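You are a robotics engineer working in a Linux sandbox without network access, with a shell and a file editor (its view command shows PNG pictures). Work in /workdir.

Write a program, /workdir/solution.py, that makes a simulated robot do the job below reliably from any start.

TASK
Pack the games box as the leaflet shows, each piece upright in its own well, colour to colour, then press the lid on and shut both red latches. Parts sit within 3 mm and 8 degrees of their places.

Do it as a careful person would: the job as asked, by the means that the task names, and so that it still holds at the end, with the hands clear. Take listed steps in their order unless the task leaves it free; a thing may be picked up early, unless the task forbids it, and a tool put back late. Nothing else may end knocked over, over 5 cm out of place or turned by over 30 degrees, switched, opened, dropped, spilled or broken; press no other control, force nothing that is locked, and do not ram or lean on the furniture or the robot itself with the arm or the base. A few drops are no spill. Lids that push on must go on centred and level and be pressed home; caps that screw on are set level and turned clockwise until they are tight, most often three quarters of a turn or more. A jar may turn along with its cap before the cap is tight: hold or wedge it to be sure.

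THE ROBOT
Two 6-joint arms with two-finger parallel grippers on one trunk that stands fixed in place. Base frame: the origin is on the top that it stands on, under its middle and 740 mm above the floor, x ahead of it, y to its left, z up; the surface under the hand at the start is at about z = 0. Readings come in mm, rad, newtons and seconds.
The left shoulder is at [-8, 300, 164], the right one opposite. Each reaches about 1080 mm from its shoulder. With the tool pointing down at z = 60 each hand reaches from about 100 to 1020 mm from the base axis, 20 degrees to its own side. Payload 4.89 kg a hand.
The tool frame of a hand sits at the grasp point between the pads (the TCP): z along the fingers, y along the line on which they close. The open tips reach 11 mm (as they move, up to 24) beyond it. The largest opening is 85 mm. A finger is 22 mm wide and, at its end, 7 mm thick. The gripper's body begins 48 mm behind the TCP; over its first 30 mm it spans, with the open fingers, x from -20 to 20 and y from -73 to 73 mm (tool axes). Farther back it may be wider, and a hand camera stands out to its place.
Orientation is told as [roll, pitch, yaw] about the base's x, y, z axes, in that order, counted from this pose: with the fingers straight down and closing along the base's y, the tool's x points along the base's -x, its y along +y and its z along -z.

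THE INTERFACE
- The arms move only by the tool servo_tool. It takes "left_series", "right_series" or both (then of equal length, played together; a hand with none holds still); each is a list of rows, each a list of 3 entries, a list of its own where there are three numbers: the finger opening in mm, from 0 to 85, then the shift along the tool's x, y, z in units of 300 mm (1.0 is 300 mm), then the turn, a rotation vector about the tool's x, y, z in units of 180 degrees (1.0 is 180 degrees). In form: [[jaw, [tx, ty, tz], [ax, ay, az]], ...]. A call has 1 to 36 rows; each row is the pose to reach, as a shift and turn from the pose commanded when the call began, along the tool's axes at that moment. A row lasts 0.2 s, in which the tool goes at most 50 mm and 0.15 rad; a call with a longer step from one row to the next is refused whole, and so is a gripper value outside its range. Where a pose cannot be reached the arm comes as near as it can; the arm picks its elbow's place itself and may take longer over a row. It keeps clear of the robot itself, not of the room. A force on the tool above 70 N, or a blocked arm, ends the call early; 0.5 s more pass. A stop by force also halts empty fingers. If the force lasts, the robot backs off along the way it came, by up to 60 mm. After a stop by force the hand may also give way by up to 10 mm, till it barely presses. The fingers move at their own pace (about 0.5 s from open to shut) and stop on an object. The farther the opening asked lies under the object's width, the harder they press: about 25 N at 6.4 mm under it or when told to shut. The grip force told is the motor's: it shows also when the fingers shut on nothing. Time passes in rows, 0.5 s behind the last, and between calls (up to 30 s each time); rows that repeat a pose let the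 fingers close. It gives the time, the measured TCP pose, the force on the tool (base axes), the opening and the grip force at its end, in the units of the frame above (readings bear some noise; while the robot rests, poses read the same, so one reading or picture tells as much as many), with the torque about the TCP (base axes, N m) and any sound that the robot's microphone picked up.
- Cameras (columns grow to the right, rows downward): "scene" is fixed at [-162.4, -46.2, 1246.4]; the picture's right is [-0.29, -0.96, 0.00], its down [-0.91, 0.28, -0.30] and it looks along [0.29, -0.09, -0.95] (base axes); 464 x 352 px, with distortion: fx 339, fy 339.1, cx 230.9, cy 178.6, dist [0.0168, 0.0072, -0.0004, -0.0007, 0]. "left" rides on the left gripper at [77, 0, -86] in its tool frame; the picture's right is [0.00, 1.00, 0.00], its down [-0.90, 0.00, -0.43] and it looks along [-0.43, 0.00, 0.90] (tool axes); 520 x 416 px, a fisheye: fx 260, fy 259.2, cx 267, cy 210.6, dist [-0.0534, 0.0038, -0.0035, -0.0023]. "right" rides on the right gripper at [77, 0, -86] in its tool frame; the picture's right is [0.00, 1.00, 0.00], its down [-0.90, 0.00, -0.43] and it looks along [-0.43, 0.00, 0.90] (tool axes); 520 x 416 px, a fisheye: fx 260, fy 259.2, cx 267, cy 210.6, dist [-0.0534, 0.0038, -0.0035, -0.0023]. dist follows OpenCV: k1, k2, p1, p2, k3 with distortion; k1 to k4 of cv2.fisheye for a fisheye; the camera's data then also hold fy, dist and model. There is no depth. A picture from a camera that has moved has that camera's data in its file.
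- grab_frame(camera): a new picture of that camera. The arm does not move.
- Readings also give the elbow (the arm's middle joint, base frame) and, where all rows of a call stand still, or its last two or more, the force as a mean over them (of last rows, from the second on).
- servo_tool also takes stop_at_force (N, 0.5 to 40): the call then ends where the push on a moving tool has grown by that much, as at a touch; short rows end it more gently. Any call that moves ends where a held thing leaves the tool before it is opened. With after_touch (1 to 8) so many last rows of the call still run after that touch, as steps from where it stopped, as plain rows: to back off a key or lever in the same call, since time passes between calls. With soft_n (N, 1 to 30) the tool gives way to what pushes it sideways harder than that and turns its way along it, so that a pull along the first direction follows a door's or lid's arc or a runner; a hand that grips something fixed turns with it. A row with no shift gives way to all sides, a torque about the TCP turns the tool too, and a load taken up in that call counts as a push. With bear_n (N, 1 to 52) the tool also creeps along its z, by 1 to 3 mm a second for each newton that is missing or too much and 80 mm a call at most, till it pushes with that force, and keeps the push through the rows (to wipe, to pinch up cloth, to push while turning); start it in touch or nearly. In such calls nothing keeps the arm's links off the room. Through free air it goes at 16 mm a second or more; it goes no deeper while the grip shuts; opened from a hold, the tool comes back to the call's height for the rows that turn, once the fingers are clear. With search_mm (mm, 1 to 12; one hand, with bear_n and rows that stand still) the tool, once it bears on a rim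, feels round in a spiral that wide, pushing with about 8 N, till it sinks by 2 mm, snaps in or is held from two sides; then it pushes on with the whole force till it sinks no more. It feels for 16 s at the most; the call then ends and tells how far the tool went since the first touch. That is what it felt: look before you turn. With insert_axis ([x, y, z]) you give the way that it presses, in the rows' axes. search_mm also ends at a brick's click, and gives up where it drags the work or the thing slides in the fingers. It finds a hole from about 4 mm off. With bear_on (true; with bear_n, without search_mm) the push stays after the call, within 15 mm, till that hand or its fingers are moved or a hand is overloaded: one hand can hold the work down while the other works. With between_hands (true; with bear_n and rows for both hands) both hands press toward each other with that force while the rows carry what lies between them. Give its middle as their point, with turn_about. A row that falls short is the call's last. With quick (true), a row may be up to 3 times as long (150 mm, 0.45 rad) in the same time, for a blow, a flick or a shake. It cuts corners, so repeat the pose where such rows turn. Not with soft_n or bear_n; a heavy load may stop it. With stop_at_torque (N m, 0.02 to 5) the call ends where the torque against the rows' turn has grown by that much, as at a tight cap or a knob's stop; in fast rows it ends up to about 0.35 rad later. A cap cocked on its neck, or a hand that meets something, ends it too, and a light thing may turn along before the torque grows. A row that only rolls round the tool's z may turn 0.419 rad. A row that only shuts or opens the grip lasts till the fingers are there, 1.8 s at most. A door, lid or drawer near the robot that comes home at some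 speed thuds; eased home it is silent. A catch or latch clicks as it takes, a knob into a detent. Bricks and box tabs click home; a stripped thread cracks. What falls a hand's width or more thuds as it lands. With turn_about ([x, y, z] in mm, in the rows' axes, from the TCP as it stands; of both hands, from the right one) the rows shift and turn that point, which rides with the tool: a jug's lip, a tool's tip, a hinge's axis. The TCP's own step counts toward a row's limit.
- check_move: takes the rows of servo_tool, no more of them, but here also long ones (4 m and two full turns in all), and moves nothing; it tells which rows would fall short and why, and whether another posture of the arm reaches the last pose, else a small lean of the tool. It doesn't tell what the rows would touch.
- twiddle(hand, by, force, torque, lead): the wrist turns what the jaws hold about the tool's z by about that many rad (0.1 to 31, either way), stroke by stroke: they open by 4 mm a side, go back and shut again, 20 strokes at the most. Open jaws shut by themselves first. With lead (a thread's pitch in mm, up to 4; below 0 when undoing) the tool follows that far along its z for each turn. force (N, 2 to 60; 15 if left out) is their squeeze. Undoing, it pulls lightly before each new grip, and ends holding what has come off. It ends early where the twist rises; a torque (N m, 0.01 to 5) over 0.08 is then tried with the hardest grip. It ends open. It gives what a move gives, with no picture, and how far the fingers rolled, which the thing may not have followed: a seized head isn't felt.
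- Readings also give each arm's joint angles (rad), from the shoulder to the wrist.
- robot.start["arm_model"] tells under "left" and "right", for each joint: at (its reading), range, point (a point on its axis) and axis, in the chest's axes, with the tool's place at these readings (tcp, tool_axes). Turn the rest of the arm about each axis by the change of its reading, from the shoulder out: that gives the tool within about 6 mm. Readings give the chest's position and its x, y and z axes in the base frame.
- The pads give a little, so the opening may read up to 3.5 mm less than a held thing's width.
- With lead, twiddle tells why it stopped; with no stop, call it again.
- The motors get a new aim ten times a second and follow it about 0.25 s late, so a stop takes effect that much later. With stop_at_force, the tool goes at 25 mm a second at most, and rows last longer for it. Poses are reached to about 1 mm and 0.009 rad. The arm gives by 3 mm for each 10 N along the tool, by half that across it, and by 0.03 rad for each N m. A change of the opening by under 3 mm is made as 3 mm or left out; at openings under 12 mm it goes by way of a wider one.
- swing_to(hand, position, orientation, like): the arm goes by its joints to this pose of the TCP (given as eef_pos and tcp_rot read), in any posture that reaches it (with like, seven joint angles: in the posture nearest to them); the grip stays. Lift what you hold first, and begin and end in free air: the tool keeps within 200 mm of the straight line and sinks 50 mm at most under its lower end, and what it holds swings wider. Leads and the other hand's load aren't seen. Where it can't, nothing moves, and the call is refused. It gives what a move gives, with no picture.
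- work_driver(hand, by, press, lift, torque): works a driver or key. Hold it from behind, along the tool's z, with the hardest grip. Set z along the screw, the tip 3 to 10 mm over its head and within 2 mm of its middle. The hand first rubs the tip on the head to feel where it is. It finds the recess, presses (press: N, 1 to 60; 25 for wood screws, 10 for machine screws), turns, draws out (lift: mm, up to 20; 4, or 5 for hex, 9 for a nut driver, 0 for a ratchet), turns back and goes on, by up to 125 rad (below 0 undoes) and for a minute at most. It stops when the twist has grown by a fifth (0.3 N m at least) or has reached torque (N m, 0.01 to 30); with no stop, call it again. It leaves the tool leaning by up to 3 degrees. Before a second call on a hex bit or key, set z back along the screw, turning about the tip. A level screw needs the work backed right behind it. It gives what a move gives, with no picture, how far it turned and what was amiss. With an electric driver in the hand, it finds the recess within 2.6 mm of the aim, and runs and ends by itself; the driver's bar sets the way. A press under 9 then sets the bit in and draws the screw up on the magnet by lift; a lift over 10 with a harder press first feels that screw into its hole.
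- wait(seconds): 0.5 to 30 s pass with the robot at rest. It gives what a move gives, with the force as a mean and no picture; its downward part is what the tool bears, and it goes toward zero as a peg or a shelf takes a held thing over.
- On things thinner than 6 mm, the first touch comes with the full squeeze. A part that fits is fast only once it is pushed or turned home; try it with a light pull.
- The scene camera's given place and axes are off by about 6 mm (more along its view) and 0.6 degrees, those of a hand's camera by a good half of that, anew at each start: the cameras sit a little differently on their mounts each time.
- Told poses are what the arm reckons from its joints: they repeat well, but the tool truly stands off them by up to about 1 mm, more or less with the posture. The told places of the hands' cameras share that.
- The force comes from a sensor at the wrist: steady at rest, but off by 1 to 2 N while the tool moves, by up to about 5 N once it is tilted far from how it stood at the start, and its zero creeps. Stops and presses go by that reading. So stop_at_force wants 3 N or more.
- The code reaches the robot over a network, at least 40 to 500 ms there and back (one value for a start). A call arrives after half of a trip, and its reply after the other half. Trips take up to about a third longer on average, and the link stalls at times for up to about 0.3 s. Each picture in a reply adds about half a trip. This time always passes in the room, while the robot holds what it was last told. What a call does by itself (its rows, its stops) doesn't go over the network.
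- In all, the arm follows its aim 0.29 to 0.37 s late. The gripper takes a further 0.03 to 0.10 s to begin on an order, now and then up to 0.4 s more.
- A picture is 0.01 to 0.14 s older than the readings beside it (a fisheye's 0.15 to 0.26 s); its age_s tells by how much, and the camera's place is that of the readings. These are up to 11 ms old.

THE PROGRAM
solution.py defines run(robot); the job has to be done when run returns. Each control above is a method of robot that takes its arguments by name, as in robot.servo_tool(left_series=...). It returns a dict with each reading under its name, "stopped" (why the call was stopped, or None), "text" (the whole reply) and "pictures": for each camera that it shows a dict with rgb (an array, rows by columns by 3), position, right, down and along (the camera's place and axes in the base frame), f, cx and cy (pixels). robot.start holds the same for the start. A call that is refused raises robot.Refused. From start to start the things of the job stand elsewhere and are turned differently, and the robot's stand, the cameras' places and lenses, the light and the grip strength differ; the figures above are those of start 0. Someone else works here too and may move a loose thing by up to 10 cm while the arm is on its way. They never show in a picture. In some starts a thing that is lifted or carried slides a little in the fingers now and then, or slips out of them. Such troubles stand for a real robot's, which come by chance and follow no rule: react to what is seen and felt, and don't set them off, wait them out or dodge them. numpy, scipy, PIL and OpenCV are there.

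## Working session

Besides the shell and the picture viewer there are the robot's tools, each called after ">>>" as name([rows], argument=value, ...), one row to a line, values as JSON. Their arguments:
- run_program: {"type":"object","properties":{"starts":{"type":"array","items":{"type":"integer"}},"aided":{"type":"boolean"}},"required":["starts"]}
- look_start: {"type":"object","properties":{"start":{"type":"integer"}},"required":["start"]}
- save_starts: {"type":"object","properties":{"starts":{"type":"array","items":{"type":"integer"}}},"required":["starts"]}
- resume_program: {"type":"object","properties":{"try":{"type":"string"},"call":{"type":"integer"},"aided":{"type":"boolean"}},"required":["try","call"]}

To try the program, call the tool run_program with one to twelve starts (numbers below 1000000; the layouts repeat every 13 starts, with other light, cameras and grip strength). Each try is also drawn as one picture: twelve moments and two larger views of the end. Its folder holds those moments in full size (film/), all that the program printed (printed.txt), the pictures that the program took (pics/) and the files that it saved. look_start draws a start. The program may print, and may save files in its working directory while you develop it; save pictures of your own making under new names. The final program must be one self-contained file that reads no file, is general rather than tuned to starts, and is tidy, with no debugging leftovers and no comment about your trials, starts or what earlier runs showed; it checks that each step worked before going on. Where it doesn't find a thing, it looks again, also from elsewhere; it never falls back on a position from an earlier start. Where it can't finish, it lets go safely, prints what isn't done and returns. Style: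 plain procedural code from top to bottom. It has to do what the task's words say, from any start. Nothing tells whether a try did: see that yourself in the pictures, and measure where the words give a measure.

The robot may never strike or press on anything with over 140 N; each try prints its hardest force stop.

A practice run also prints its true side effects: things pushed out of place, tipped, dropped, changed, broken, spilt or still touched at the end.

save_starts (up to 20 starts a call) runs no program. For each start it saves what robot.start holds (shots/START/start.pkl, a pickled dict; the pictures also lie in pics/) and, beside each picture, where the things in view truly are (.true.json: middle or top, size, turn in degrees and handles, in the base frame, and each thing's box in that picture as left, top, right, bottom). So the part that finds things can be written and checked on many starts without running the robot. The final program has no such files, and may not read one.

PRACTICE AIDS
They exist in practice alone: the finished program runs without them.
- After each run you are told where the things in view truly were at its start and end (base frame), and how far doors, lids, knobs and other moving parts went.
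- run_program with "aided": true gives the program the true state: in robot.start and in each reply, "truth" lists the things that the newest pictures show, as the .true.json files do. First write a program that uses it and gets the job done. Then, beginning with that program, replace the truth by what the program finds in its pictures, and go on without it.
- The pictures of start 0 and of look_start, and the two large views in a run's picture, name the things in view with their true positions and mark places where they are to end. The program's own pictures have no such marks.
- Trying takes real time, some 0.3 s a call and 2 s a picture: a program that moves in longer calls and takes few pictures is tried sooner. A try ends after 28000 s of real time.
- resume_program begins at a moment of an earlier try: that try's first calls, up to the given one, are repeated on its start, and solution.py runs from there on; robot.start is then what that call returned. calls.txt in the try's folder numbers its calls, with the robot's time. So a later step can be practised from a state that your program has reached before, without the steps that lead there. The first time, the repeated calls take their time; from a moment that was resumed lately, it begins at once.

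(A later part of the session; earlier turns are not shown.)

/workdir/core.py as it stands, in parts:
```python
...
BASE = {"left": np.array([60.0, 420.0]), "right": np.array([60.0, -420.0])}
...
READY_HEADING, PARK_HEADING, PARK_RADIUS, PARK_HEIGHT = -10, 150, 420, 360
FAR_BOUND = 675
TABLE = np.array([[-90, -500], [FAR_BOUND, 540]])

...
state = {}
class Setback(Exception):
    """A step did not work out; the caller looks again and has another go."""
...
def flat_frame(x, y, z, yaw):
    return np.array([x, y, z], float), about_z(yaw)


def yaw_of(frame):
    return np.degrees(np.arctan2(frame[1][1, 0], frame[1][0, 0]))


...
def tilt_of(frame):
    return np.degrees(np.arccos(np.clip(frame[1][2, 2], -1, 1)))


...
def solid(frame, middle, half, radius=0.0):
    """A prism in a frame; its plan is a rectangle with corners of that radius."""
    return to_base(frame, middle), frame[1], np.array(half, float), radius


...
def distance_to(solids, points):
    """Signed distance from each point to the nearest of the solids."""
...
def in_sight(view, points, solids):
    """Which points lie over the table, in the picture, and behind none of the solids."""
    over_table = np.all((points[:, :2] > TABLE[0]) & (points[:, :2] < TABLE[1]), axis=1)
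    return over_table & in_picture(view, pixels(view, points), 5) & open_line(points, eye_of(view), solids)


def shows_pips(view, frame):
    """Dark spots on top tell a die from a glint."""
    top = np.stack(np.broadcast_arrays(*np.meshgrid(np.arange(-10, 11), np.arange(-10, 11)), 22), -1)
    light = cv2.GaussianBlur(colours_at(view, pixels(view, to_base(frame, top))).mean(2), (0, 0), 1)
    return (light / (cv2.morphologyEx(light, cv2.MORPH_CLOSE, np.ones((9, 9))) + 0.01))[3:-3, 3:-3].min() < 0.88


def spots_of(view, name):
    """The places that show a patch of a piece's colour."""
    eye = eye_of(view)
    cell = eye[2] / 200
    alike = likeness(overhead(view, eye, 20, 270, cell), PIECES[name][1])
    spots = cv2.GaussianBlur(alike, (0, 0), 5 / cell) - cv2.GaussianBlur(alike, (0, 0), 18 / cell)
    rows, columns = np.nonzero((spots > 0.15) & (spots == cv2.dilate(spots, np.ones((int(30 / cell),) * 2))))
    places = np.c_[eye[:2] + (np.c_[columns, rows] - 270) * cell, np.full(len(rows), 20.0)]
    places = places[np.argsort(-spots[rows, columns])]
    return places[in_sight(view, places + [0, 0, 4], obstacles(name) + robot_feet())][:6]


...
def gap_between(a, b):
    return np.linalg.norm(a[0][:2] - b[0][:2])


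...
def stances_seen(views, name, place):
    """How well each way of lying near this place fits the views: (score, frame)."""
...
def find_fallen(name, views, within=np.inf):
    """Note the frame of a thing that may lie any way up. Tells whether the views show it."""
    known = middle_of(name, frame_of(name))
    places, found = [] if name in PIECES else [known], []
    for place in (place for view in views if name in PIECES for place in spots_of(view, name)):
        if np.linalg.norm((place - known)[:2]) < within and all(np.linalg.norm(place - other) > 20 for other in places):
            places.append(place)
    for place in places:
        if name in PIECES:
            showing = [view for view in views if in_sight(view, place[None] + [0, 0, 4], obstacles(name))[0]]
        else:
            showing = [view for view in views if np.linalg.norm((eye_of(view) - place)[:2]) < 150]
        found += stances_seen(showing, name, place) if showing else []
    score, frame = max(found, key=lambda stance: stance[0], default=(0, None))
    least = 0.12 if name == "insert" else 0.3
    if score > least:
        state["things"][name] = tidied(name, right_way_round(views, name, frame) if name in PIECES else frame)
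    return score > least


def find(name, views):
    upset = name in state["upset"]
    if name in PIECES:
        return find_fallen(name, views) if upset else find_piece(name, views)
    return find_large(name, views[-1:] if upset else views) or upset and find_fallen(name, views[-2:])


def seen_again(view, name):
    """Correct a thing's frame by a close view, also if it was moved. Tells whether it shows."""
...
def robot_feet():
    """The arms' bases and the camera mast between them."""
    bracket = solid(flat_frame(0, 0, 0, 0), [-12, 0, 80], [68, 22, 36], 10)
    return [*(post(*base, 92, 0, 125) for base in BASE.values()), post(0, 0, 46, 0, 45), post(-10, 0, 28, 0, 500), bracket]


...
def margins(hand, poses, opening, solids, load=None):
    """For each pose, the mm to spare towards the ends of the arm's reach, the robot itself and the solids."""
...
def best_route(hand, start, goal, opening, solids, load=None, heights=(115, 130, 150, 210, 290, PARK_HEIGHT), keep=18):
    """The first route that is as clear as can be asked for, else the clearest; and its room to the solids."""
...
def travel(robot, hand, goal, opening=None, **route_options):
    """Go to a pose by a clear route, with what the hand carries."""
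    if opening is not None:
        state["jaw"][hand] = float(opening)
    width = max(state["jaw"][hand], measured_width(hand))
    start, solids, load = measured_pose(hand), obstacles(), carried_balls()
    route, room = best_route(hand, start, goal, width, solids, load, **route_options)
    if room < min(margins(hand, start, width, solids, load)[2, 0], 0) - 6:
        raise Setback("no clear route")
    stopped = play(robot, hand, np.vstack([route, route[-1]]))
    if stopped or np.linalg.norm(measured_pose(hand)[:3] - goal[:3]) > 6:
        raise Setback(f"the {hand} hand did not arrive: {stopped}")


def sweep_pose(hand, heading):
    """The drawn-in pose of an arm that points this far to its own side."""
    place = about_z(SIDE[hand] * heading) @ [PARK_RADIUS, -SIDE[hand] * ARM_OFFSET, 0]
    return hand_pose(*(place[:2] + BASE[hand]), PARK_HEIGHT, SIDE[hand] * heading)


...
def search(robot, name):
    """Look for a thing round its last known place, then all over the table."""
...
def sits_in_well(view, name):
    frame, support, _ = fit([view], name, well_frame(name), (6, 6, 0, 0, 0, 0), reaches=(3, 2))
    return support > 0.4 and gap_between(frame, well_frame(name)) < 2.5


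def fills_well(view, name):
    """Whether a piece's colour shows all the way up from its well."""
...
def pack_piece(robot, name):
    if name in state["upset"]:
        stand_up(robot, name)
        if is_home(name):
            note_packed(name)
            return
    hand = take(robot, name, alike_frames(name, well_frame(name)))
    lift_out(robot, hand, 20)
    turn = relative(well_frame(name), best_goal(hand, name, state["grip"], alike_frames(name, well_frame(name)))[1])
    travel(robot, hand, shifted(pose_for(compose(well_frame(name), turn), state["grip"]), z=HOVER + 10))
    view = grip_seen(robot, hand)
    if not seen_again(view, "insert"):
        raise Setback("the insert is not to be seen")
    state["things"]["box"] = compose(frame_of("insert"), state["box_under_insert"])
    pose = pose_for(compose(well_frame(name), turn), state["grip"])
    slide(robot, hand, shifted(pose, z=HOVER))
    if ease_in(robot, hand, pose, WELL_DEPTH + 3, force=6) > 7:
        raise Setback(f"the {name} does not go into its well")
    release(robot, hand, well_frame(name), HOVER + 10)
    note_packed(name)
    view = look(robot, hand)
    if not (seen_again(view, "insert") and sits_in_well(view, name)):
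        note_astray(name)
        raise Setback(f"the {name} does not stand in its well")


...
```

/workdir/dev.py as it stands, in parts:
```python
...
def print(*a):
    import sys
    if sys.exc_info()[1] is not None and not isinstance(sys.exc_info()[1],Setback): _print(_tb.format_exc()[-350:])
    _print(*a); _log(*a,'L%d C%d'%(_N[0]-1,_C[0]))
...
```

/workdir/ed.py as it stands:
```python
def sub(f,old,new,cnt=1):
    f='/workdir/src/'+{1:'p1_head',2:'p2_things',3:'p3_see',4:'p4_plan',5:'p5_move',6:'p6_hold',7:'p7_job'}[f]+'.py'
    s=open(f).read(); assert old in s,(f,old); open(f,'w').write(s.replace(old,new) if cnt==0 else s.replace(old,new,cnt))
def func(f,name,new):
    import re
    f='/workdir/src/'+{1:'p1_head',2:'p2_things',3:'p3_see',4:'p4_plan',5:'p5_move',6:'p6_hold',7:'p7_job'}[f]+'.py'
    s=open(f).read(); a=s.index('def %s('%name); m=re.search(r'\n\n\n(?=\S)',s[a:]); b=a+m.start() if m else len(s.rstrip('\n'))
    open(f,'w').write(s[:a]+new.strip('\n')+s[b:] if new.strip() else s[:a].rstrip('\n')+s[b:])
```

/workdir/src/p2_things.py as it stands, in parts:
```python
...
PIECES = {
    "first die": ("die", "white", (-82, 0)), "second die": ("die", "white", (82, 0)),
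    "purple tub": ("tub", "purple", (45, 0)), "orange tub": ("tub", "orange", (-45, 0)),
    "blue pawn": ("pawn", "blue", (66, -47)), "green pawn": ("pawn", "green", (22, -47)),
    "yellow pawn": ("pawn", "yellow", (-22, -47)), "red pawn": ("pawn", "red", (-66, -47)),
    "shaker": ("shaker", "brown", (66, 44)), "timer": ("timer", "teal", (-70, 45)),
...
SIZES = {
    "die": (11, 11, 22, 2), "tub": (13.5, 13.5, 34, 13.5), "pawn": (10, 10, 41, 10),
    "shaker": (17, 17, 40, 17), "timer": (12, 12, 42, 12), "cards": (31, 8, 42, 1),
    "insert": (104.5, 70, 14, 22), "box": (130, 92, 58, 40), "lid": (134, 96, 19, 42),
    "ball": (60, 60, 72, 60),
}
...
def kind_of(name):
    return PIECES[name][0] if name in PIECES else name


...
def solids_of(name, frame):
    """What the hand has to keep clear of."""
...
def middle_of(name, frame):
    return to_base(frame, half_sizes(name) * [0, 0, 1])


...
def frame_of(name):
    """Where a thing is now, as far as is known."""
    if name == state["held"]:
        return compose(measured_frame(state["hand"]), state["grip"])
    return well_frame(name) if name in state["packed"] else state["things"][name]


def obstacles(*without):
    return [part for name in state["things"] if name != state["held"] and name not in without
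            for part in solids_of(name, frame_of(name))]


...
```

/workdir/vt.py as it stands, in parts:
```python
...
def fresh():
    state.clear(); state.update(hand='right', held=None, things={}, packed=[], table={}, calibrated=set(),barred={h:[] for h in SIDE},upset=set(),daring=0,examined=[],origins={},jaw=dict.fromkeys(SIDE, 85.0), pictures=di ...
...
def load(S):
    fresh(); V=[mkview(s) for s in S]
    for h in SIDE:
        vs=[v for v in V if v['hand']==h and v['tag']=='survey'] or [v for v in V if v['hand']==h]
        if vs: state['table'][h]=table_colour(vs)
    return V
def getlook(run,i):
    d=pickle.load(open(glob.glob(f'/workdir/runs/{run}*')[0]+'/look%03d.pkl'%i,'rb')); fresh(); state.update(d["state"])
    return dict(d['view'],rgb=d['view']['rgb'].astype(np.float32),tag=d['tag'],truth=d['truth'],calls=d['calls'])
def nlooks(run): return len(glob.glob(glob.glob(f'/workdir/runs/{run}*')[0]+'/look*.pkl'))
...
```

```bash
cd /workdir && python - <<'E'
from ed import *
sub(5,'''    route, room = best_route(hand, start, goal, width, solids, load, **route_options)
    if room < min(margins(hand, start, width, solids, load)[2, 0], 0) - 6:
        raise Setback("no clear route")
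''','''    route, room = best_route(hand, start, goal, width, solids, load, **route_options)
    at_ends = margins(hand, [start, goal], width, solids, load)[2]
    if room < min(*at_ends, 3) - 3:
        hub = sweep_pose(hand, READY_HEADING)
        legs, rooms = zip(*(best_route(hand, a, b, width, solids, load) for a, b in ((start, hub), (hub, goal))))
        if min(rooms) > room:
            route, room = np.vstack(legs), min(rooms)
    if room < min(at_ends[0], 0) - 6:
        raise Setback("no clear route")
''')
sub(3,'''    return places[in_sight(view, places + [0, 0, 4], obstacles(name) + robot_feet())][:6]
''','''    twins = [(middle, axes, half + 7, radius) for other in PIECES
             if other != name and other in state["things"] and PIECES[other][1] == PIECES[name][1]
             for middle, axes, half, radius in solids_of(other, frame_of(other))]
    return places[in_sight(view, places + [0, 0, 4], obstacles(name) + robot_feet() + twins)][:6]
''')
sub(1,'TABLE = np.array([[-90, -500]','TABLE = np.array([[-72, -500]')
sub(7,'''seen_again(view, "insert") and sits_in_well(view, name)):''','''seen_again(view, "insert") and (sits_in_well(view, name) or fills_well(view, name))):''')
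E
cat > t44.py <<'E'
from vt import *
for run,i,n in (('047_start44',36,'blue pawn'),('047_start47',18,'second die'),('047_start40',15,'first die')):
    v=getlook(run,i); print(find(n,[v]),middle_of(n,frame_of(n)),tilt_of(frame_of(n)))
v=getlook('047_start44',35); seen_again(v,'insert'); print(sits_in_well(v,'blue pawn'),fills_well(v,'blue pawn'))
import collections
c=collections.Counter()
for r in sorted(glob.glob('runs/047_*')):
    for i in range(nlooks(r[5:])):
        d=pickle.load(open(r+'/look%03d.pkl'%i,'rb'))
        if d['tag'].startswith('pack_piece'):
            v=getlook(r[5:],i); n=state['packed'][-1]; ok=seen_again(v,'insert'); c[n,ok,bool(sits_in_well(v,n)),bool(fills_well(v,n))]+=1
        if d['tag'].startswith('grip_seen<pack_piece'):
            v=getlook(r[5:],i); n=state['held']; ok=seen_again(v,'insert'); c['EMPTY',n,ok,bool(sits_in_well(v,n)),bool(fills_well(v,n))]+=1
for k in sorted(c,key=str): print(k,c[k])
E
python t44.py; python - <<'E'
import json,glob
xs=[]
for f in glob.glob('/workdir/shots/*/pics/*scene*.true.json'):
    T=json.load(open(f)); T=T if isinstance(T,list) else T.get('things',T)
    xs+=[(t['centre'][0],t['name']) for t in T if t['name'] in ('die','pawn','counter tub','sand timer','card pack','dice shaker') and 'centre' in t]
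print(sorted(xs)[:5])
E
```

```text
True [216.77 101.73  38.5 ] 0.0
True [ -65.22 -189.87   11.  ] 89.99999999999999
True [ 223.5  -114.64   11.  ] 0.0
False True
('EMPTY', 'blue pawn', True, False, False) 10
('EMPTY', 'cards', True, False, False) 2
('EMPTY', 'cards', True, False, True) 8
('EMPTY', 'first die', True, False, False) 10
('EMPTY', 'green pawn', True, False, False) 10
('EMPTY', 'orange tub', True, False, False) 9
('EMPTY', 'orange tub', True, False, True) 1
('EMPTY', 'purple tub', True, False, False) 8
('EMPTY', 'purple tub', True, False, True) 2
('EMPTY', 'red pawn', True, False, False) 10
('EMPTY', 'second die', True, False, False) 10
('EMPTY', 'shaker', True, False, False) 10
('EMPTY', 'timer', True, False, False) 7
('EMPTY', 'timer', True, False, True) 3
('EMPTY', 'yellow pawn', True, False, False) 10
('blue pawn', True, False, True) 1
('blue pawn', True, True, True) 9
('cards', True, True, True) 10
('first die', True, True, True) 10
('green pawn', True, True, True) 10
('orange tub', True, True, True) 10
('purple tub', True, True, True) 10
('red pawn', True, True, True) 10
('second die', True, True, True) 10
('shaker', True, True, True) 10
('timer', True, True, False) 1
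('timer', True, True, True) 9
('yellow pawn', True, True, True) 10
[(-31.0, 'sand timer'), (-11.0, 'pawn'), (6.0, 'die'), (13.0, 'sand timer'), (23.0, 'pawn')]
```

```bash
cd /workdir && python - <<'E'
from ed import *
sub(3,'''        found += stances_seen(showing, name, place) if showing else []
''','''        for score, frame in stances_seen(showing, name, place) if showing else ():
            upright = flat_frame(*middle_of(name, frame) - [0, 0, 11], yaw_of(frame))
            if kind_of(name) != "die" or any(shows_pips(view, upright) for view in showing):
                found.append((score, frame))
''')
E
cat > t45.py <<'E'
from vt import *
import re
for run,i,n in (('047_start47',18,'second die'),('047_start40',15,'first die')):
    v=getlook(run,i); print(find(n,[v]),middle_of(n,frame_of(n)),tilt_of(frame_of(n)))
for r in sorted(glob.glob('runs/04[0-7]_*')+glob.glob('runs/035_*')):
    if r.endswith('044_start36') or not glob.glob(r+'/log.txt'): continue
    L=open(r+'/log.txt').read().split('\n'); k=0
    for l in L:
        m=re.search(r'(search|examine) (\w+ die) .* L(\d+)',l)
        if m and k<6:
            k+=1; i=int(m[3]); n=m[2]
            V=[getlook(r[5:],j) for j in ([i] if m[1]=='search' else range(i-3,i+1))]
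            ok=find_fallen(n,V,45 if m[1]=='examine' else np.inf)
            print(r[5:],l.strip()[:60],'->',ok,middle_of(n,frame_of(n)),round(tilt_of(frame_of(n))))
E
python t45.py
```

```text
True [ -65.22 -189.87   11.  ] 89.99999999999999
True [ 223.5  -114.64   11.  ] 0.0
035_start31 198 search first die (75.6,17.9,22.0,-138.2) L17 -> True [75.64 17.85 11.  ] 0
035_start31 222 examine first die [76.  17.6 11.2] tilt 93 L21 C125 -> True [75.74 17.74 11.  ] 0
035_start31 257 search first die (150.8,-65.2,0.0,168.5) L23 -> True [150.83 -65.16  11.  ] 0
035_start31 285 examine first die [151.  -64.8  11. ] tilt 0 L27 C163 -> True [151.03 -64.77  11.  ] 0
035_start34 223 search second die (133.3,-29.0,11.0,6.2) L18 -> True [143.85 -27.96  11.  ] 90
035_start34 255 examine second die [144.9 -28.4  11.1] tilt 91 L22 C139 -> True [145.21 -28.49  11.  ] 0
035_start34 270 search second die (155.7,-27.9,11.0,-168.8) L23 -> True [145.25 -28.51  11.  ] 0
035_start34 300 examine second die [144.8 -28.6  11.2] tilt 89 L27 C163 -> True [145.29 -28.48  11.  ] 0
035_start34 313 search second die (155.7,-27.9,11.0,-178.3) L28 -> True [145.35 -28.5   11.  ] 0
035_start34 343 examine second die [144.8 -28.4  11.3] tilt 88 L32 C187 -> True [145.37 -28.32  11.  ] 0
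035_start37 206 search second die (286.4,-242.9,0.0,11.1) L18 -> True [ 286.36 -242.94   11.  ] 0
035_start37 238 examine second die [ 286.3 -242.5   11. ] tilt 0 L22 C14 -> True [ 286.33 -242.54   11.  ] 0
040_start29 186 search first die (364.0,-144.7,0.0,21.2) L15 -> True [ 363.98 -144.7    11.  ] 0
040_start29 216 examine first die [ 364.  -144.6   11. ] tilt 0 L19 C116 -> True [ 364.04 -144.65   11.  ] 0
040_start36 186 search first die (284.8,-53.9,29.0,4.5) L15 -> True [285.17 -67.14  23.56] 90
040_start36 215 examine first die [284.8 -67.1  22.2] tilt 100 L19 C113 -> True [285.37 -67.13  25.21] 52
040_start36 246 search first die (274.2,-64.1,29.0,90.7) L21 -> True [285.5  -67.57  23.56] 90
040_start36 271 examine first die [285.  -67.2  22.3] tilt 98 L25 C145 -> True [285.37 -67.18  25.43] 52
040_start36 296 search first die (286.4,-81.8,19.0,179.4) L27 -> True [285.21 -66.72  23.56] 90
040_start36 326 examine first die [285.3 -67.3  22.1] tilt 97 L31 C177 -> True [285.47 -67.22  25.7 ] 52
045_start36 219 search first die (277.0,-66.6,19.0,67.5) L0 -> True [285.99 -67.12  23.56] 90
045_start36 252 examine first die [285.4 -67.1  25.3] tilt 51 L4 C135 -> True [285.37 -67.13  25.33] 51
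045_start36 308 search first die (421.1,-185.7,11.0,4.0) L6 -> True [ 421.97 -199.79   15.56] 45
045_start36 342 examine first die [ 422.5 -200.4   11.8] tilt 171 L10 C1 -> True [ 421.98 -200.21   14.75] 46
045_start36 392 search first die (423.5,-207.9,0.0,22.7) L12 -> True [ 423.49 -207.91   11.  ] 0
045_start36 419 examine first die [ 423.8 -207.7   11. ] tilt 0 L16 C221 -> True [ 423.77 -207.67   11.  ] 0
047_start40 197 search first die (223.5,-114.6,0.0,107.0) L15 -> True [ 223.5  -114.64   11.  ] 0
047_start40 238 search first die (166.3,-92.7,15.6,-164.9) L20 -> True [163.41 -82.05  15.56] 90
047_start40 271 examine first die [168.7 -82.6  11. ] tilt 0 L24 C150 -> True [168.73 -82.58  11.  ] 0
047_start45 364 search second die (191.4,-330.6,11.0,56.0) L26 -> True [ 200.52 -336.71   11.  ] 90
047_start45 440 examine second die [ 197.4 -332.4   11. ] tilt 0 L34 C22 -> True [ 197.44 -332.37   11.  ] 0
047_start47 187 search second die (-94.3,-198.5,11.0,36.4) L18 -> True [ -65.22 -189.87   11.  ] 90
047_start47 235 search second die (141.5,-25.3,0.0,91.3) L24 -> True [141.51 -25.26  11.  ] 0
047_start47 246 search second die (145.0,-26.4,0.0,1.6) L25 -> True [144.97 -26.37  11.  ] 0
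047_start47 268 examine second die [144.6 -26.2  11. ] tilt 0 L29 C165 -> True [144.57 -26.21  11.  ] 0
```

```bash
cd /workdir && sed -i 's/TABLE = np.array(\[\[-72,/TABLE = np.array([[-56,/' src/p1_head.py && cat t11.py; cat ds.py; ls shots
```

```text
from vt import *
from ds import D,truth
TH=pickle.load(open('things.pkl','rb'))
def setpose(hand,pose):
    state['reading'][hand+'_eef_pos']=pose[:3].copy(); state['reading'][hand+'_tcp_rot']=Rotation.from_matrix(tool_axes(pose)*[-1,1,-1]).as_euler('xyz')
for s in (map(int,sys.argv[1:]) if sys.argv[1:] else TH):
    fresh(); state['things']=dict(TH[s]); state['reading']={}; t0=time.time()
    t=[t for t in truth(s) if t['name']=='games box'][0]
    if abs(wrap(yaw_of(frame_of('box'))-t['yaw']))>90: state['things']['box']=turned(frame_of('box'),180)
    setpose('right',sweep_pose('right',-10)); setpose('left',sweep_pose('left',-10))
    o=[]
    for n in ['insert',*PIECES,'lid']:
        goals=[compose(frame_of('box'),flat_frame(0,0,4,0))] if n=='insert' else alike_frames(n,compose(frame_of('box'),flat_frame(0,0,LID_SEAT,0))) if n=='lid' else alike_frames(n,well_frame(n))
        state['daring']=0
        try: hand,pose,op=plan_grip(n,goals)
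        except Setback as e: o.append('!!'+str(e)); goal=goals[0]
        else:
            if hand!=state['hand']: setpose(hand,sweep_pose(hand,-10))
            state['hand']=hand; w=(width_in(n,relative(tool_frame(pose),frame_of(n))),op)
            r0=clearance(hand,pose,w[1],obstacles(n))[0]
            r1=best_route(hand,measured_pose(hand),shifted(pose,z=100 if n=='lid' else HOVER),w[1],obstacles())[1]
            grip=relative(tool_frame(pose),frame_of(n)); m,goal=best_goal(hand,n,grip,goals)
            state.update(held=n,grip=grip); setpose(hand,pose)
            gp=pose_for(goal,grip)
            r2=best_route(hand,shifted(pose,z=25),shifted(gp,z={'insert':75,'lid':25}.get(n,55)),w[0],obstacles(),carried_balls(),**({'heights':(0,130,160,210),'keep':7} if n=='lid' else {}))[1]
            o.append('%s:%s%s%s %.0f/%.0f/%.0f/%.0f'%(n[:3],hand[0].upper()+'!'*(state['daring']//10),("o%.0f"%grip[0][0] if abs(grip[0][0])>.1 and abs(pose[4])<1 else "")+("t" if op-w[0]<9 else "")+("E" if w[0]>60 else ""),'' if abs(pose[4])<1 else round(pose[4]),r0,r1,r2,m))
            state['held']=None; setpose(hand,shifted(gp,z=55))
        state['things'][n]=goal
        if n in PIECES: state['packed'].append(n)
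    print(s%13,round(time.time()-t0),' '.join(o),'| latch',[(round(r),h[0]) for r,h,p in (plan_latch(frame_of('box'),e) for e in (-1,1))])
import pickle,glob,numpy as np
D={}
for f in sorted(glob.glob('runs/019_start13/shots.pkl')+glob.glob('runs/020_start*/shots.pkl')):
    D[int(f.split('start')[1].split('/')[0])]=pickle.load(open(f,'rb'))
def truth(s):
    T=[]
    for sh in D[s]:
        for t in sh['truth']:
            if not any(t['name']==u['name'] and np.hypot(t['centre'][0]-u['centre'][0],t['centre'][1]-u['centre'][1])<3 for u in T): T.append(t)
    return T
0
1
10
11
12
2
3
4
5
6
7
8
9
```

```bash
cd /workdir && cat > t46.py <<'E'
from vt import *
TH=pickle.load(open('things.pkl','rb'))
G={}
for s in TH:
    fresh(); state['things']=dict(TH[s])
    P=[n for n in PIECES if n in TH[s]]
    for n in P:
        p=frame_of(n)[0][None]+[0,0,5]; r=SIZES[kind_of(n)][0]
        for k in ('box','lid','insert','leaflet','ball'):
            if k in TH[s]:
                S=[solid(frame_of(k),[0,0,5],[*SIZES[k][:2],50],0 if k!='ball' else 60)] if k!='leaflet' else solids_of(k,frame_of(k))
                G.setdefault(k,[]).append(distance_to(S,p)[0]-r)
        G.setdefault('mast',[]).append(np.hypot(*p[0,:2])-r)
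        G.setdefault('base',[]).append(min(np.linalg.norm(p[0,:2]-b) for b in BASE.values())-r)
        G.setdefault('piece',[]).append(min(gap_between(frame_of(n),frame_of(m))-r-SIZES[kind_of(m)][0] for m in P if m!=n))
        G.setdefault('x',[]).append(p[0,0]); G.setdefault('-x',[]).append(-p[0,0]); G.setdefault('y',[]).append(p[0,1]); G.setdefault('-y',[]).append(-p[0,1])
    print(s%13,*['%s(%.0f,%.0f,%.0f)'%(k,*TH[s][k][0][:2],yaw_of(TH[s][k])) for k in ('box','lid','insert','leaflet','ball') if k in TH[s]])
for k in G: print(k,np.sort(G[k])[:8].round())
import matplotlib; matplotlib.use('Agg'); import matplotlib.pyplot as plt
plt.figure(figsize=(8,6))
for s in TH:
    for n in PIECES:
        if n in TH[s]: plt.plot(-TH[s][n][0][1],TH[s][n][0][0],'k.')
plt.axis('equal'); plt.savefig('v/a.png',dpi=70)
E
python t46.py
```

```text
0 box(196,95,108) lid(309,407,7) insert(489,-269,-36) leaflet(484,121,0) ball(309,-461,-10)
1 box(229,86,9) lid(316,445,2) insert(538,-215,-177) leaflet(496,177,-0) ball(284,-342,1)
2 box(255,160,90) lid(291,465,2) insert(558,-203,-20) leaflet(484,137,2) ball(362,-416,-13)
3 box(246,42,88) lid(292,346,0) insert(513,-343,-164) leaflet(470,96,0) ball(303,-485,12)
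4 box(279,118,90) lid(311,421,2) insert(527,-218,-55) leaflet(471,170,0) ball(307,-406,13)
5 box(264,156,88) lid(305,462,0) insert(538,-220,-99) leaflet(481,146,1) ball(339,-383,8)
6 box(306,181,0) lid(281,398,1) insert(536,-228,142) leaflet(455,161,-1) ball(300,-391,1)
7 box(303,221,170) lid(317,461,177) insert(485,-190,-165) leaflet(483,171,0) ball(289,-395,-5)
8 box(318,-21,-0) lid(299,367,5) insert(491,-255,80) leaflet(474,97,0) ball(306,-458,-2)
9 box(277,145,91) lid(305,450,2) insert(501,-214,-150) leaflet(483,166,0) ball(274,-430,-0)
11 box(295,91,90) lid(333,394,2) insert(441,-207,-91) leaflet(491,184,1) ball(243,-420,2)
12 box(270,116,91) lid(294,421,3) insert(443,-206,-88) leaflet(486,222,-0) ball(305,-355,-1)
box [15. 19. 20. 21. 24. 26. 26. 29.]
lid [ 63. 143. 156. 177. 178. 182. 191. 211.]
insert [ 6. 12. 35. 46. 66. 69. 72. 74.]
leaflet [22. 31. 31. 36. 46. 46. 49. 55.]
ball [30. 42. 45. 49. 51. 55. 56. 57.]
mast [ 70.  71.  75.  76.  79.  92. 103. 104.]
base [100. 109. 113. 125. 129. 139. 148. 148.]
piece [ 8.  8. 16. 16. 16. 16. 22. 22.]
x [-12.  12.  17.  23.  27.  28.  29.  35.]
-x [-455. -444. -441. -433. -432. -419. -418. -417.]
y [-396. -395. -395. -394. -364. -348. -339. -328.]
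-y [-277. -205. -144. -142. -140. -135. -117. -113.]Traceback (most recent call last):
  File "/workdir/t46.py", line 19, in <module>
    import matplotlib; matplotlib.use('Agg'); import matplotlib.pyplot as plt
    ^^^^^^^^^^^^^^^^^
ModuleNotFoundError: No module named 'matplotlib'
```

```bash
cd /workdir && cat mk.sh && wc -l src/* && ls runs | tail -15
```

```text
#!/bin/bash
cd /workdir; cat src/p[1-9]_*.py > core.py
if [ "$1" = final ]; then cp core.py solution.py; else cat core.py dev.py $1 > solution.py; fi
python -m pyflakes core.py 2>/dev/null; python -c "import solution"
  140 src/p1_head.py
  176 src/p2_things.py
  465 src/p3_see.py
  145 src/p4_plan.py
  143 src/p5_move.py
  473 src/p6_hold.py
  290 src/p7_job.py
 1832 total
042_start29
043_start32
044_start36
045_start36
046_start29
047_start39
047_start40
047_start41
047_start42
047_start43
047_start44
047_start45
047_start46
047_start47
047_start48
```

```bash
cd /workdir && cat src/p1_head.py src/p2*.py
```

```text
"""Pack the games box: insert, eleven pieces, lid and both latches.

Lengths are in mm and angles in degrees, in the robot's base frame. A hand's pose is
[x, y, z, yaw, lean, roll]: the fingers point down, turned by yaw about the vertical, leant about
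the line on which they close and rolled across it. A thing's frame is (origin, axes).
"""
import re
from itertools import product

import cv2
import numpy as np
from scipy.ndimage import gaussian_filter1d
from scipy.optimize import least_squares
from scipy.spatial.transform import Rotation

# ---------------------------------------------------------------- the robot

SIDE = {"left": 1, "right": -1}
OTHER = {"left": "right", "right": "left"}
BASE = {"left": np.array([60.0, 420.0]), "right": np.array([60.0, -420.0])}
MAST = np.array([-40.0, 0.0])
SHOULDER_HEIGHT, ARM_OFFSET, WRIST_LINK, HAND_LENGTH = 164, 134, 100, 242
CAMERA_PLACE = np.array([77.0, 0.0, -86.0])
READY_HEADING, PARK_HEADING, PARK_RADIUS, PARK_HEIGHT = -10, 150, 420, 360
FAR_BOUND = 675
TABLE = np.array([[-56, -500], [FAR_BOUND, 540]])

# Hand places (x, y, yaw) that overlook the table, and nearer ones for a search.
SURVEY = {"left": [(160, -180, -90), (400, -120, 0), (390, 300, 0)],
          "right": [(160, 170, 90), (420, 60, 0), (460, -300, 0)]}
SURVEY_HEIGHT = 320
SEARCH_PLACES = [(120, -220), (330, -350), (520, -280), (350, -100), (150, -60), (150, 190), (380, 130), (380, 370)]
HOVER, SPARE, RELEASE = 45, 15, 8
DARING, GOES, EXAMINATIONS = 30, 6, 14

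# What is known at the moment: the last readings, the hand at work, the jaw orders, the
# corrections of the camera mounts, the frames of the things seen and what the hand carries.
state = {}


class Setback(Exception):
    """A step did not work out; the caller looks again and has another go."""


class OutOfReach(Setback):
    """The robot cannot follow a planned move; nothing has moved."""


# ---------------------------------------------------------------- geometry

def wrap(angle, period=360):
    return (angle + period / 2) % period - period / 2


def about_z(angle):
    return Rotation.from_euler("z", angle, degrees=True).as_matrix()


def flat_frame(x, y, z, yaw):
    return np.array([x, y, z], float), about_z(yaw)


def yaw_of(frame):
    return np.degrees(np.arctan2(frame[1][1, 0], frame[1][0, 0]))


def to_base(frame, points):
    return frame[0] + np.asarray(points, float) @ frame[1].T


def to_local(frame, points):
    return (np.asarray(points, float) - frame[0]) @ frame[1]


def compose(outer, inner):
    return to_base(outer, inner[0]), outer[1] @ inner[1]


def relative(outer, frame):
    return to_local(outer, frame[0]), outer[1].T @ frame[1]


def turned(frame, angle):
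    """The frame turned on the spot about the vertical."""
    return frame[0], about_z(angle) @ frame[1]


def tilt_of(frame):
    return np.degrees(np.arccos(np.clip(frame[1][2, 2], -1, 1)))


def hand_pose(x, y, z, yaw, lean=0):
    return np.array([x, y, z, yaw, lean, 0], float)


def tool_axes(poses):
    return Rotation.from_euler("xyz", np.asarray(poses)[..., :2:-1], degrees=True).as_matrix() * [-1, 1, -1]


def tool_frame(pose):
    return np.array(pose[:3], float), tool_axes(pose)


def pose_of(frame):
    place, axes = frame
    angles = [np.arctan2(-axes[..., 1, 0], -axes[..., 0, 0]), np.arcsin(axes[..., 2, 0].clip(-1, 1)),
              np.arctan2(axes[..., 2, 1], -axes[..., 2, 2])]
    return np.concatenate([place, np.degrees(np.stack(angles, -1))], -1)


def pose_for(goal, grip):
    """The pose of the hand that brings a thing, held in this frame of the tool, to the goal."""
    return pose_of(compose(goal, relative(grip, flat_frame(0, 0, 0, 0))))


def shifted(pose, x=0.0, y=0.0, z=0.0):
    return np.asarray(pose, float) + [x, y, z, 0, 0, 0]


def solid(frame, middle, half, radius=0.0):
    """A prism in a frame; its plan is a rectangle with corners of that radius."""
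    return to_base(frame, middle), frame[1], np.array(half, float), radius


def post(x, y, radius, bottom, top):
    return solid(flat_frame(x, y, 0, 0), [0, 0, (bottom + top) / 2],
                 [radius, radius, (top - bottom) / 2], radius)


def distance_to(solids, points):
    """Signed distance from each point to the nearest of the solids."""
    nearest = np.full(points.shape[:-1], 1e3)
    for middle, axes, half, radius in solids:
        q = np.abs((points - middle) @ axes) - half
        x, y, z = q[..., 0] + radius, q[..., 1] + radius, q[..., 2]
        plan = np.hypot(np.maximum(x, 0), np.maximum(y, 0)) + np.minimum(np.maximum(x, y), 0) - radius
        gap = np.hypot(np.maximum(plan, 0), np.maximum(z, 0)) + np.minimum(np.maximum(plan, z), 0)
        nearest = np.minimum(nearest, gap)
    return nearest


# ---------------------------------------------------------------- the things

# Colours as two tints relative to the table top, with the least and the most brightness.
COLOURS = {
    "table": (0, 0, 0, 9), "wood": (0.06, 0.12, 0.25, 9), "brown": (0.23, 0.22, 0, 0.55),
    "white": (-0.05, -0.17, 0.45, 9), "pink": (0.025, -0.14, 0.5, 9), "red": (0.7, 0.35, 0.15, 9),
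    "orange": (0.42, 0.57, 0.28, 9), "yellow": (0.15, 0.65, 0.3, 9), "lime": (-0.17, 0.91, 0.2, 9),
    "green": (-0.48, 0.04, 0.12, 9), "teal": (-0.54, -0.54, 0.2, 9), "blue": (-0.18, -0.78, 0.12, 9),
    "purple": (0.15, -0.63, 0.2, 9),
}
TINTS = np.array([[1, -1, 0], [1, 1, -2]]) / np.sqrt([[2], [6]])

# The pieces in the leaflet's order: kind, colour and the place of the well in the insert.
PIECES = {
    "first die": ("die", "white", (-82, 0)), "second die": ("die", "white", (82, 0)),
    "purple tub": ("tub", "purple", (45, 0)), "orange tub": ("tub", "orange", (-45, 0)),
    "blue pawn": ("pawn", "blue", (66, -47)), "green pawn": ("pawn", "green", (22, -47)),
    "yellow pawn": ("pawn", "yellow", (-22, -47)), "red pawn": ("pawn", "red", (-66, -47)),
    "shaker": ("shaker", "brown", (66, 44)), "timer": ("timer", "teal", (-70, 45)),
    "cards": ("cards", "blue", (-4, 45)),
}
# Half length, half width, height and corner radius; the origin is the middle of the foot.
SIZES = {
    "die": (11, 11, 22, 2), "tub": (13.5, 13.5, 34, 13.5), "pawn": (10, 10, 41, 10),
    "shaker": (17, 17, 40, 17), "timer": (12, 12, 42, 12), "cards": (31, 8, 42, 1),
    "insert": (104.5, 70, 14, 22), "box": (130, 92, 58, 40), "lid": (134, 96, 19, 42),
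    "ball": (60, 60, 72, 60),
}
WELLS = {"die": (11.7, 11.7, 0), "tub": (13.6, 13.6, 13.6), "pawn": (10.5, 10.5, 10.5),
         "shaker": (17.7, 17.7, 17.7), "timer": (12.7, 12.7, 12.7), "cards": (31.8, 8.8, 0)}
RINGS = {"tub": 18, "pawn": 14.9}
SYMMETRY = {"die": 90, "cards": 180, "insert": 180, "lid": 180}
# How a thing is held: its width there, the height of the finger tips, and how far off its middle at most.
GRIPS = {"die": (22, 12.5, 11), "tub": (27, 16, 6), "pawn": (14, 15, 6), "shaker": (34, 18, 6),
         "timer": (24, 18, 6), "cards": (16, 18, 22), "insert": (12, 18, 0), "lid": (27, 10.2, 40)}
# By how much a fallen thing may be tipped over, and a piece also when it is propped up in the box.
TILTS = {"die": (0, 45), "tub": (0, 90, 180), "insert": (0, 12, 24), "lid": (0, 12, 24, 36)}
PROPPED_TILTS = {"die": (22,), "pawn": (30, 60, 120, 150), "tub": (30, 60, 120, 150)}
BOX_FLOOR, WELL_DEPTH, LID_SEAT, STRAP_HEIGHT = 4, 10, 45.5, 18.5
HINGE_X, HINGE_Z, LATCH_HALF_WIDTH, HOOK_HEIGHT, LATCH_OPEN = 137, 38, 43.4, 26.3, 118
# The way of the finger tip's edge round a hinge while it shuts the latch: mm outward and upward.
LATCH_PATH = [(37, -32), (30.6, -32), (29.9, -26.4), (28.3, -20), (26.5, -14), (26, -8.3), (24.7, -2.8), (22.7, 2.4),
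              (20, 7), (17, 11), (13.2, 14.3), (10, 16.4), (6, 18), (2.5, 18.7), (-0.5, 19)]
LEAFLET_HALF_WIDTH, LEAFLET_LENGTH, LEAFLET_SLOPE = 210, 297, 63


def kind_of(name):
    return PIECES[name][0] if name in PIECES else name


def rounded(half_x, half_y, radius, *heights):
    """Points round a rectangle with rounded corners, at each of the heights."""
    angles = np.radians(np.concatenate([np.linspace(0, 90, 10) + 90 * k for k in range(4)]))
    corners = np.repeat([[1, 1], [-1, 1], [-1, -1], [1, -1]], 10, axis=0)
    plan = corners * [half_x - radius, half_y - radius] + radius * np.c_[np.cos(angles), np.sin(angles)]
    return np.vstack([np.c_[plan, np.full(len(plan), z)] for z in heights])


def disc(radius, *heights):
    return rounded(radius, radius, radius, *heights)


def sphere(radius, height):
    return np.vstack([disc(radius * np.cos(a), height + radius * np.sin(a)) for a in np.linspace(-1.4, 1.4, 11)])


def latch_frame(box, end, angle):
    """The frame of a latch that stands open by the angle: on its hinge, x outward when shut."""
    hinge = compose(box, flat_frame(end * HINGE_X, 0, HINGE_Z, 90 - 90 * end))
    return compose(hinge, (np.zeros(3), Rotation.from_euler("y", angle, degrees=True).as_matrix()))


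def parts_of(name):
    """The look of a thing, as convex parts: (points, colour, colour around it)."""
    kind = kind_of(name)
    if name in PIECES:
        shapes = {"die": [rounded(10.9, 10.9, 2, 1, 21.2)], "cards": [rounded(30.7, 7.8, 0, 1, 41.8)],
                  "tub": [disc(13.25, 27, 34), disc(13.3, 12.4, 24)], "shaker": [disc(16.9, 0.8, 40)],
                  "timer": [disc(11.3, 35, 42), disc(11.8, 2.5, 5)],
                  "pawn": [disc(9.6, 1, 12), disc(5.5, 12, 30), sphere(7, 33.8)]}
        return [(points, PIECES[name][1], "table") for points in shapes[kind]]
    if kind == "insert":
        parts = [(rounded(104.5, 70, 22, 0, 14), "wood", None)]
        for piece, (shape, colour, (x, y)) in PIECES.items():
            if shape in RINGS:
                parts.append((disc(RINGS[shape], 14) + [x, y, 0], colour, "wood"))
            if piece not in state["packed"]:
                parts.append((rounded(*WELLS[shape], 14) + [x, y, 0], "shade", "wood"))
        return parts
    if kind == "box":
        latch = [[x, s * LATCH_HALF_WIDTH, z] for x, z in ((1.5, -2.5), (2.8, 25.8), (-14.6, 26.6)) for s in (-1, 1)]
        latches = [(to_base(latch_frame(flat_frame(0, 0, 0, 0), end, LATCH_OPEN), latch), "red", "table") for end in (-1, 1)]
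        return [(rounded(128.8, 90.9, 40, 45, 58), "white", "table"), *latches]
    if kind == "lid":
        return [(rounded(132.7, 94.9, 42.5, 8, 18.6), "pink", "table"), (rounded(57.6, 13.2, 0, 15, 17.1), "red", "pink")]
    if kind == "leaflet":
        rise = np.array([np.cos(np.radians(LEAFLET_SLOPE)), 0, np.sin(np.radians(LEAFLET_SLOPE))])
        margins = [(LEAFLET_HALF_WIDTH * np.array(sides), up) for sides, up in (((0.94, 1), 130), ((-1, -0.94), 130), ((-1, 1), 14))]
        return [(np.array([up * rise + [0, y, 0] for up in (0, top) for y in sides]), "white", "table") for sides, top in margins]
    return [(sphere(33, 38), "lime", "table")]


def balls_of(name):
    """Balls [x, y, z, radius] in a thing's frame that line its sides."""
    half_x, half_y, height, corner = SIZES[kind_of(name)]
    radius = min(half_x, half_y, height / 2)
    levels = np.linspace(radius, height - radius, int(np.ceil(height / radius)) - 1)
    ring = rounded(half_x - radius, half_y - radius, max(corner - radius, 0), 0)
    ring = np.vstack([ring, ring[:1]])
    along = np.append(0, np.cumsum(np.linalg.norm(np.diff(ring, axis=0), axis=1)))
    stations = np.linspace(0, along[-1], int(along[-1] / max(radius, 14)) + 1, endpoint=False)
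    plan = np.c_[np.interp(stations, along, ring[:, 0]), np.interp(stations, along, ring[:, 1])]
    return np.array([[x, y, z, radius + (corner < radius) * 2] for x, y in plan for z in levels])


def solids_of(name, frame):
    """What the hand has to keep clear of."""
    if name == "leaflet":
        sheet = compose(frame, (np.zeros(3), Rotation.from_euler("y", 90 - LEAFLET_SLOPE, degrees=True).as_matrix()))
        return [solid(sheet, [60, 0, LEAFLET_LENGTH / 2], [60, LEAFLET_HALF_WIDTH, LEAFLET_LENGTH / 2])]
    half_x, half_y, height, corner = SIZES[kind_of(name)]
    if name == "box":
        return [part for s in (-1, 1) for part in (
            solid(frame, [0, s * (half_y - 5), height - 9], [half_x, 5, 9]),
            solid(frame, [s * (half_x - 5), 0, height - 9], [5, half_y, 9]),
            solid(frame, [0, s * (half_y - 9), 20], [half_x - 8, 4, 20]),
            solid(frame, [s * (half_x - 10), 0, 20], [5, half_y - 8, 20]),
            solid(frame, [s * (HINGE_X + 12), 0, HINGE_Z - 5], [19, LATCH_HALF_WIDTH, 9]))]
    if name == "insert":
        return [solid(frame, [0, 0, 2], [half_x, half_y, 2], corner), solid(frame, [0, 0, 26], [15, 6, 12])]
    if kind_of(name) == "pawn":
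        return [solid(frame, [0, 0, 7], [half_x, half_y, 7], corner), solid(frame, [0, 0, 27], [7.5, 7.5, 14], 7.5)]
    return [solid(frame, [0, 0, height / 2], [half_x, half_y, height / 2], corner)]


def half_sizes(name):
    return np.multiply(SIZES[kind_of(name)][:3], [1, 1, 0.5])


def middle_of(name, frame):
    return to_base(frame, half_sizes(name) * [0, 0, 1])


def resting_frame(half, place, axes):
    return place + [0, 0, np.abs(axes[2]) @ half] - half[2] * axes[:, 2], axes


def resting_frames(name, place, tilt, step, spins=(0, 90, 180, 270)):
    """Frames in which a thing, tipped over by that angle, rests on the place."""
    angles = [[spin, tilt, yaw] for spin in (spins if tilt % 180 else [0]) for yaw in range(0, 360, step)]
    return [resting_frame(half_sizes(name), place, axes) for axes in Rotation.from_euler("zyz", angles, degrees=True).as_matrix()]


def well_frame(name):
    return compose(frame_of("insert"), flat_frame(*PIECES[name][2], SIZES["insert"][2] - WELL_DEPTH, 0))


def frame_of(name):
    """Where a thing is now, as far as is known."""
    if name == state["held"]:
        return compose(measured_frame(state["hand"]), state["grip"])
    return well_frame(name) if name in state["packed"] else state["things"][name]


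def obstacles(*without):
    return [part for name in state["things"] if name != state["held"] and name not in without
            for part in solids_of(name, frame_of(name))]


def moved_balls(frame, balls):
    return np.c_[to_base(frame, balls[:, :3]), balls[:, 3]]


def carried_balls():
    return state["held"] and moved_balls(state["grip"], balls_of(state["held"]))
```

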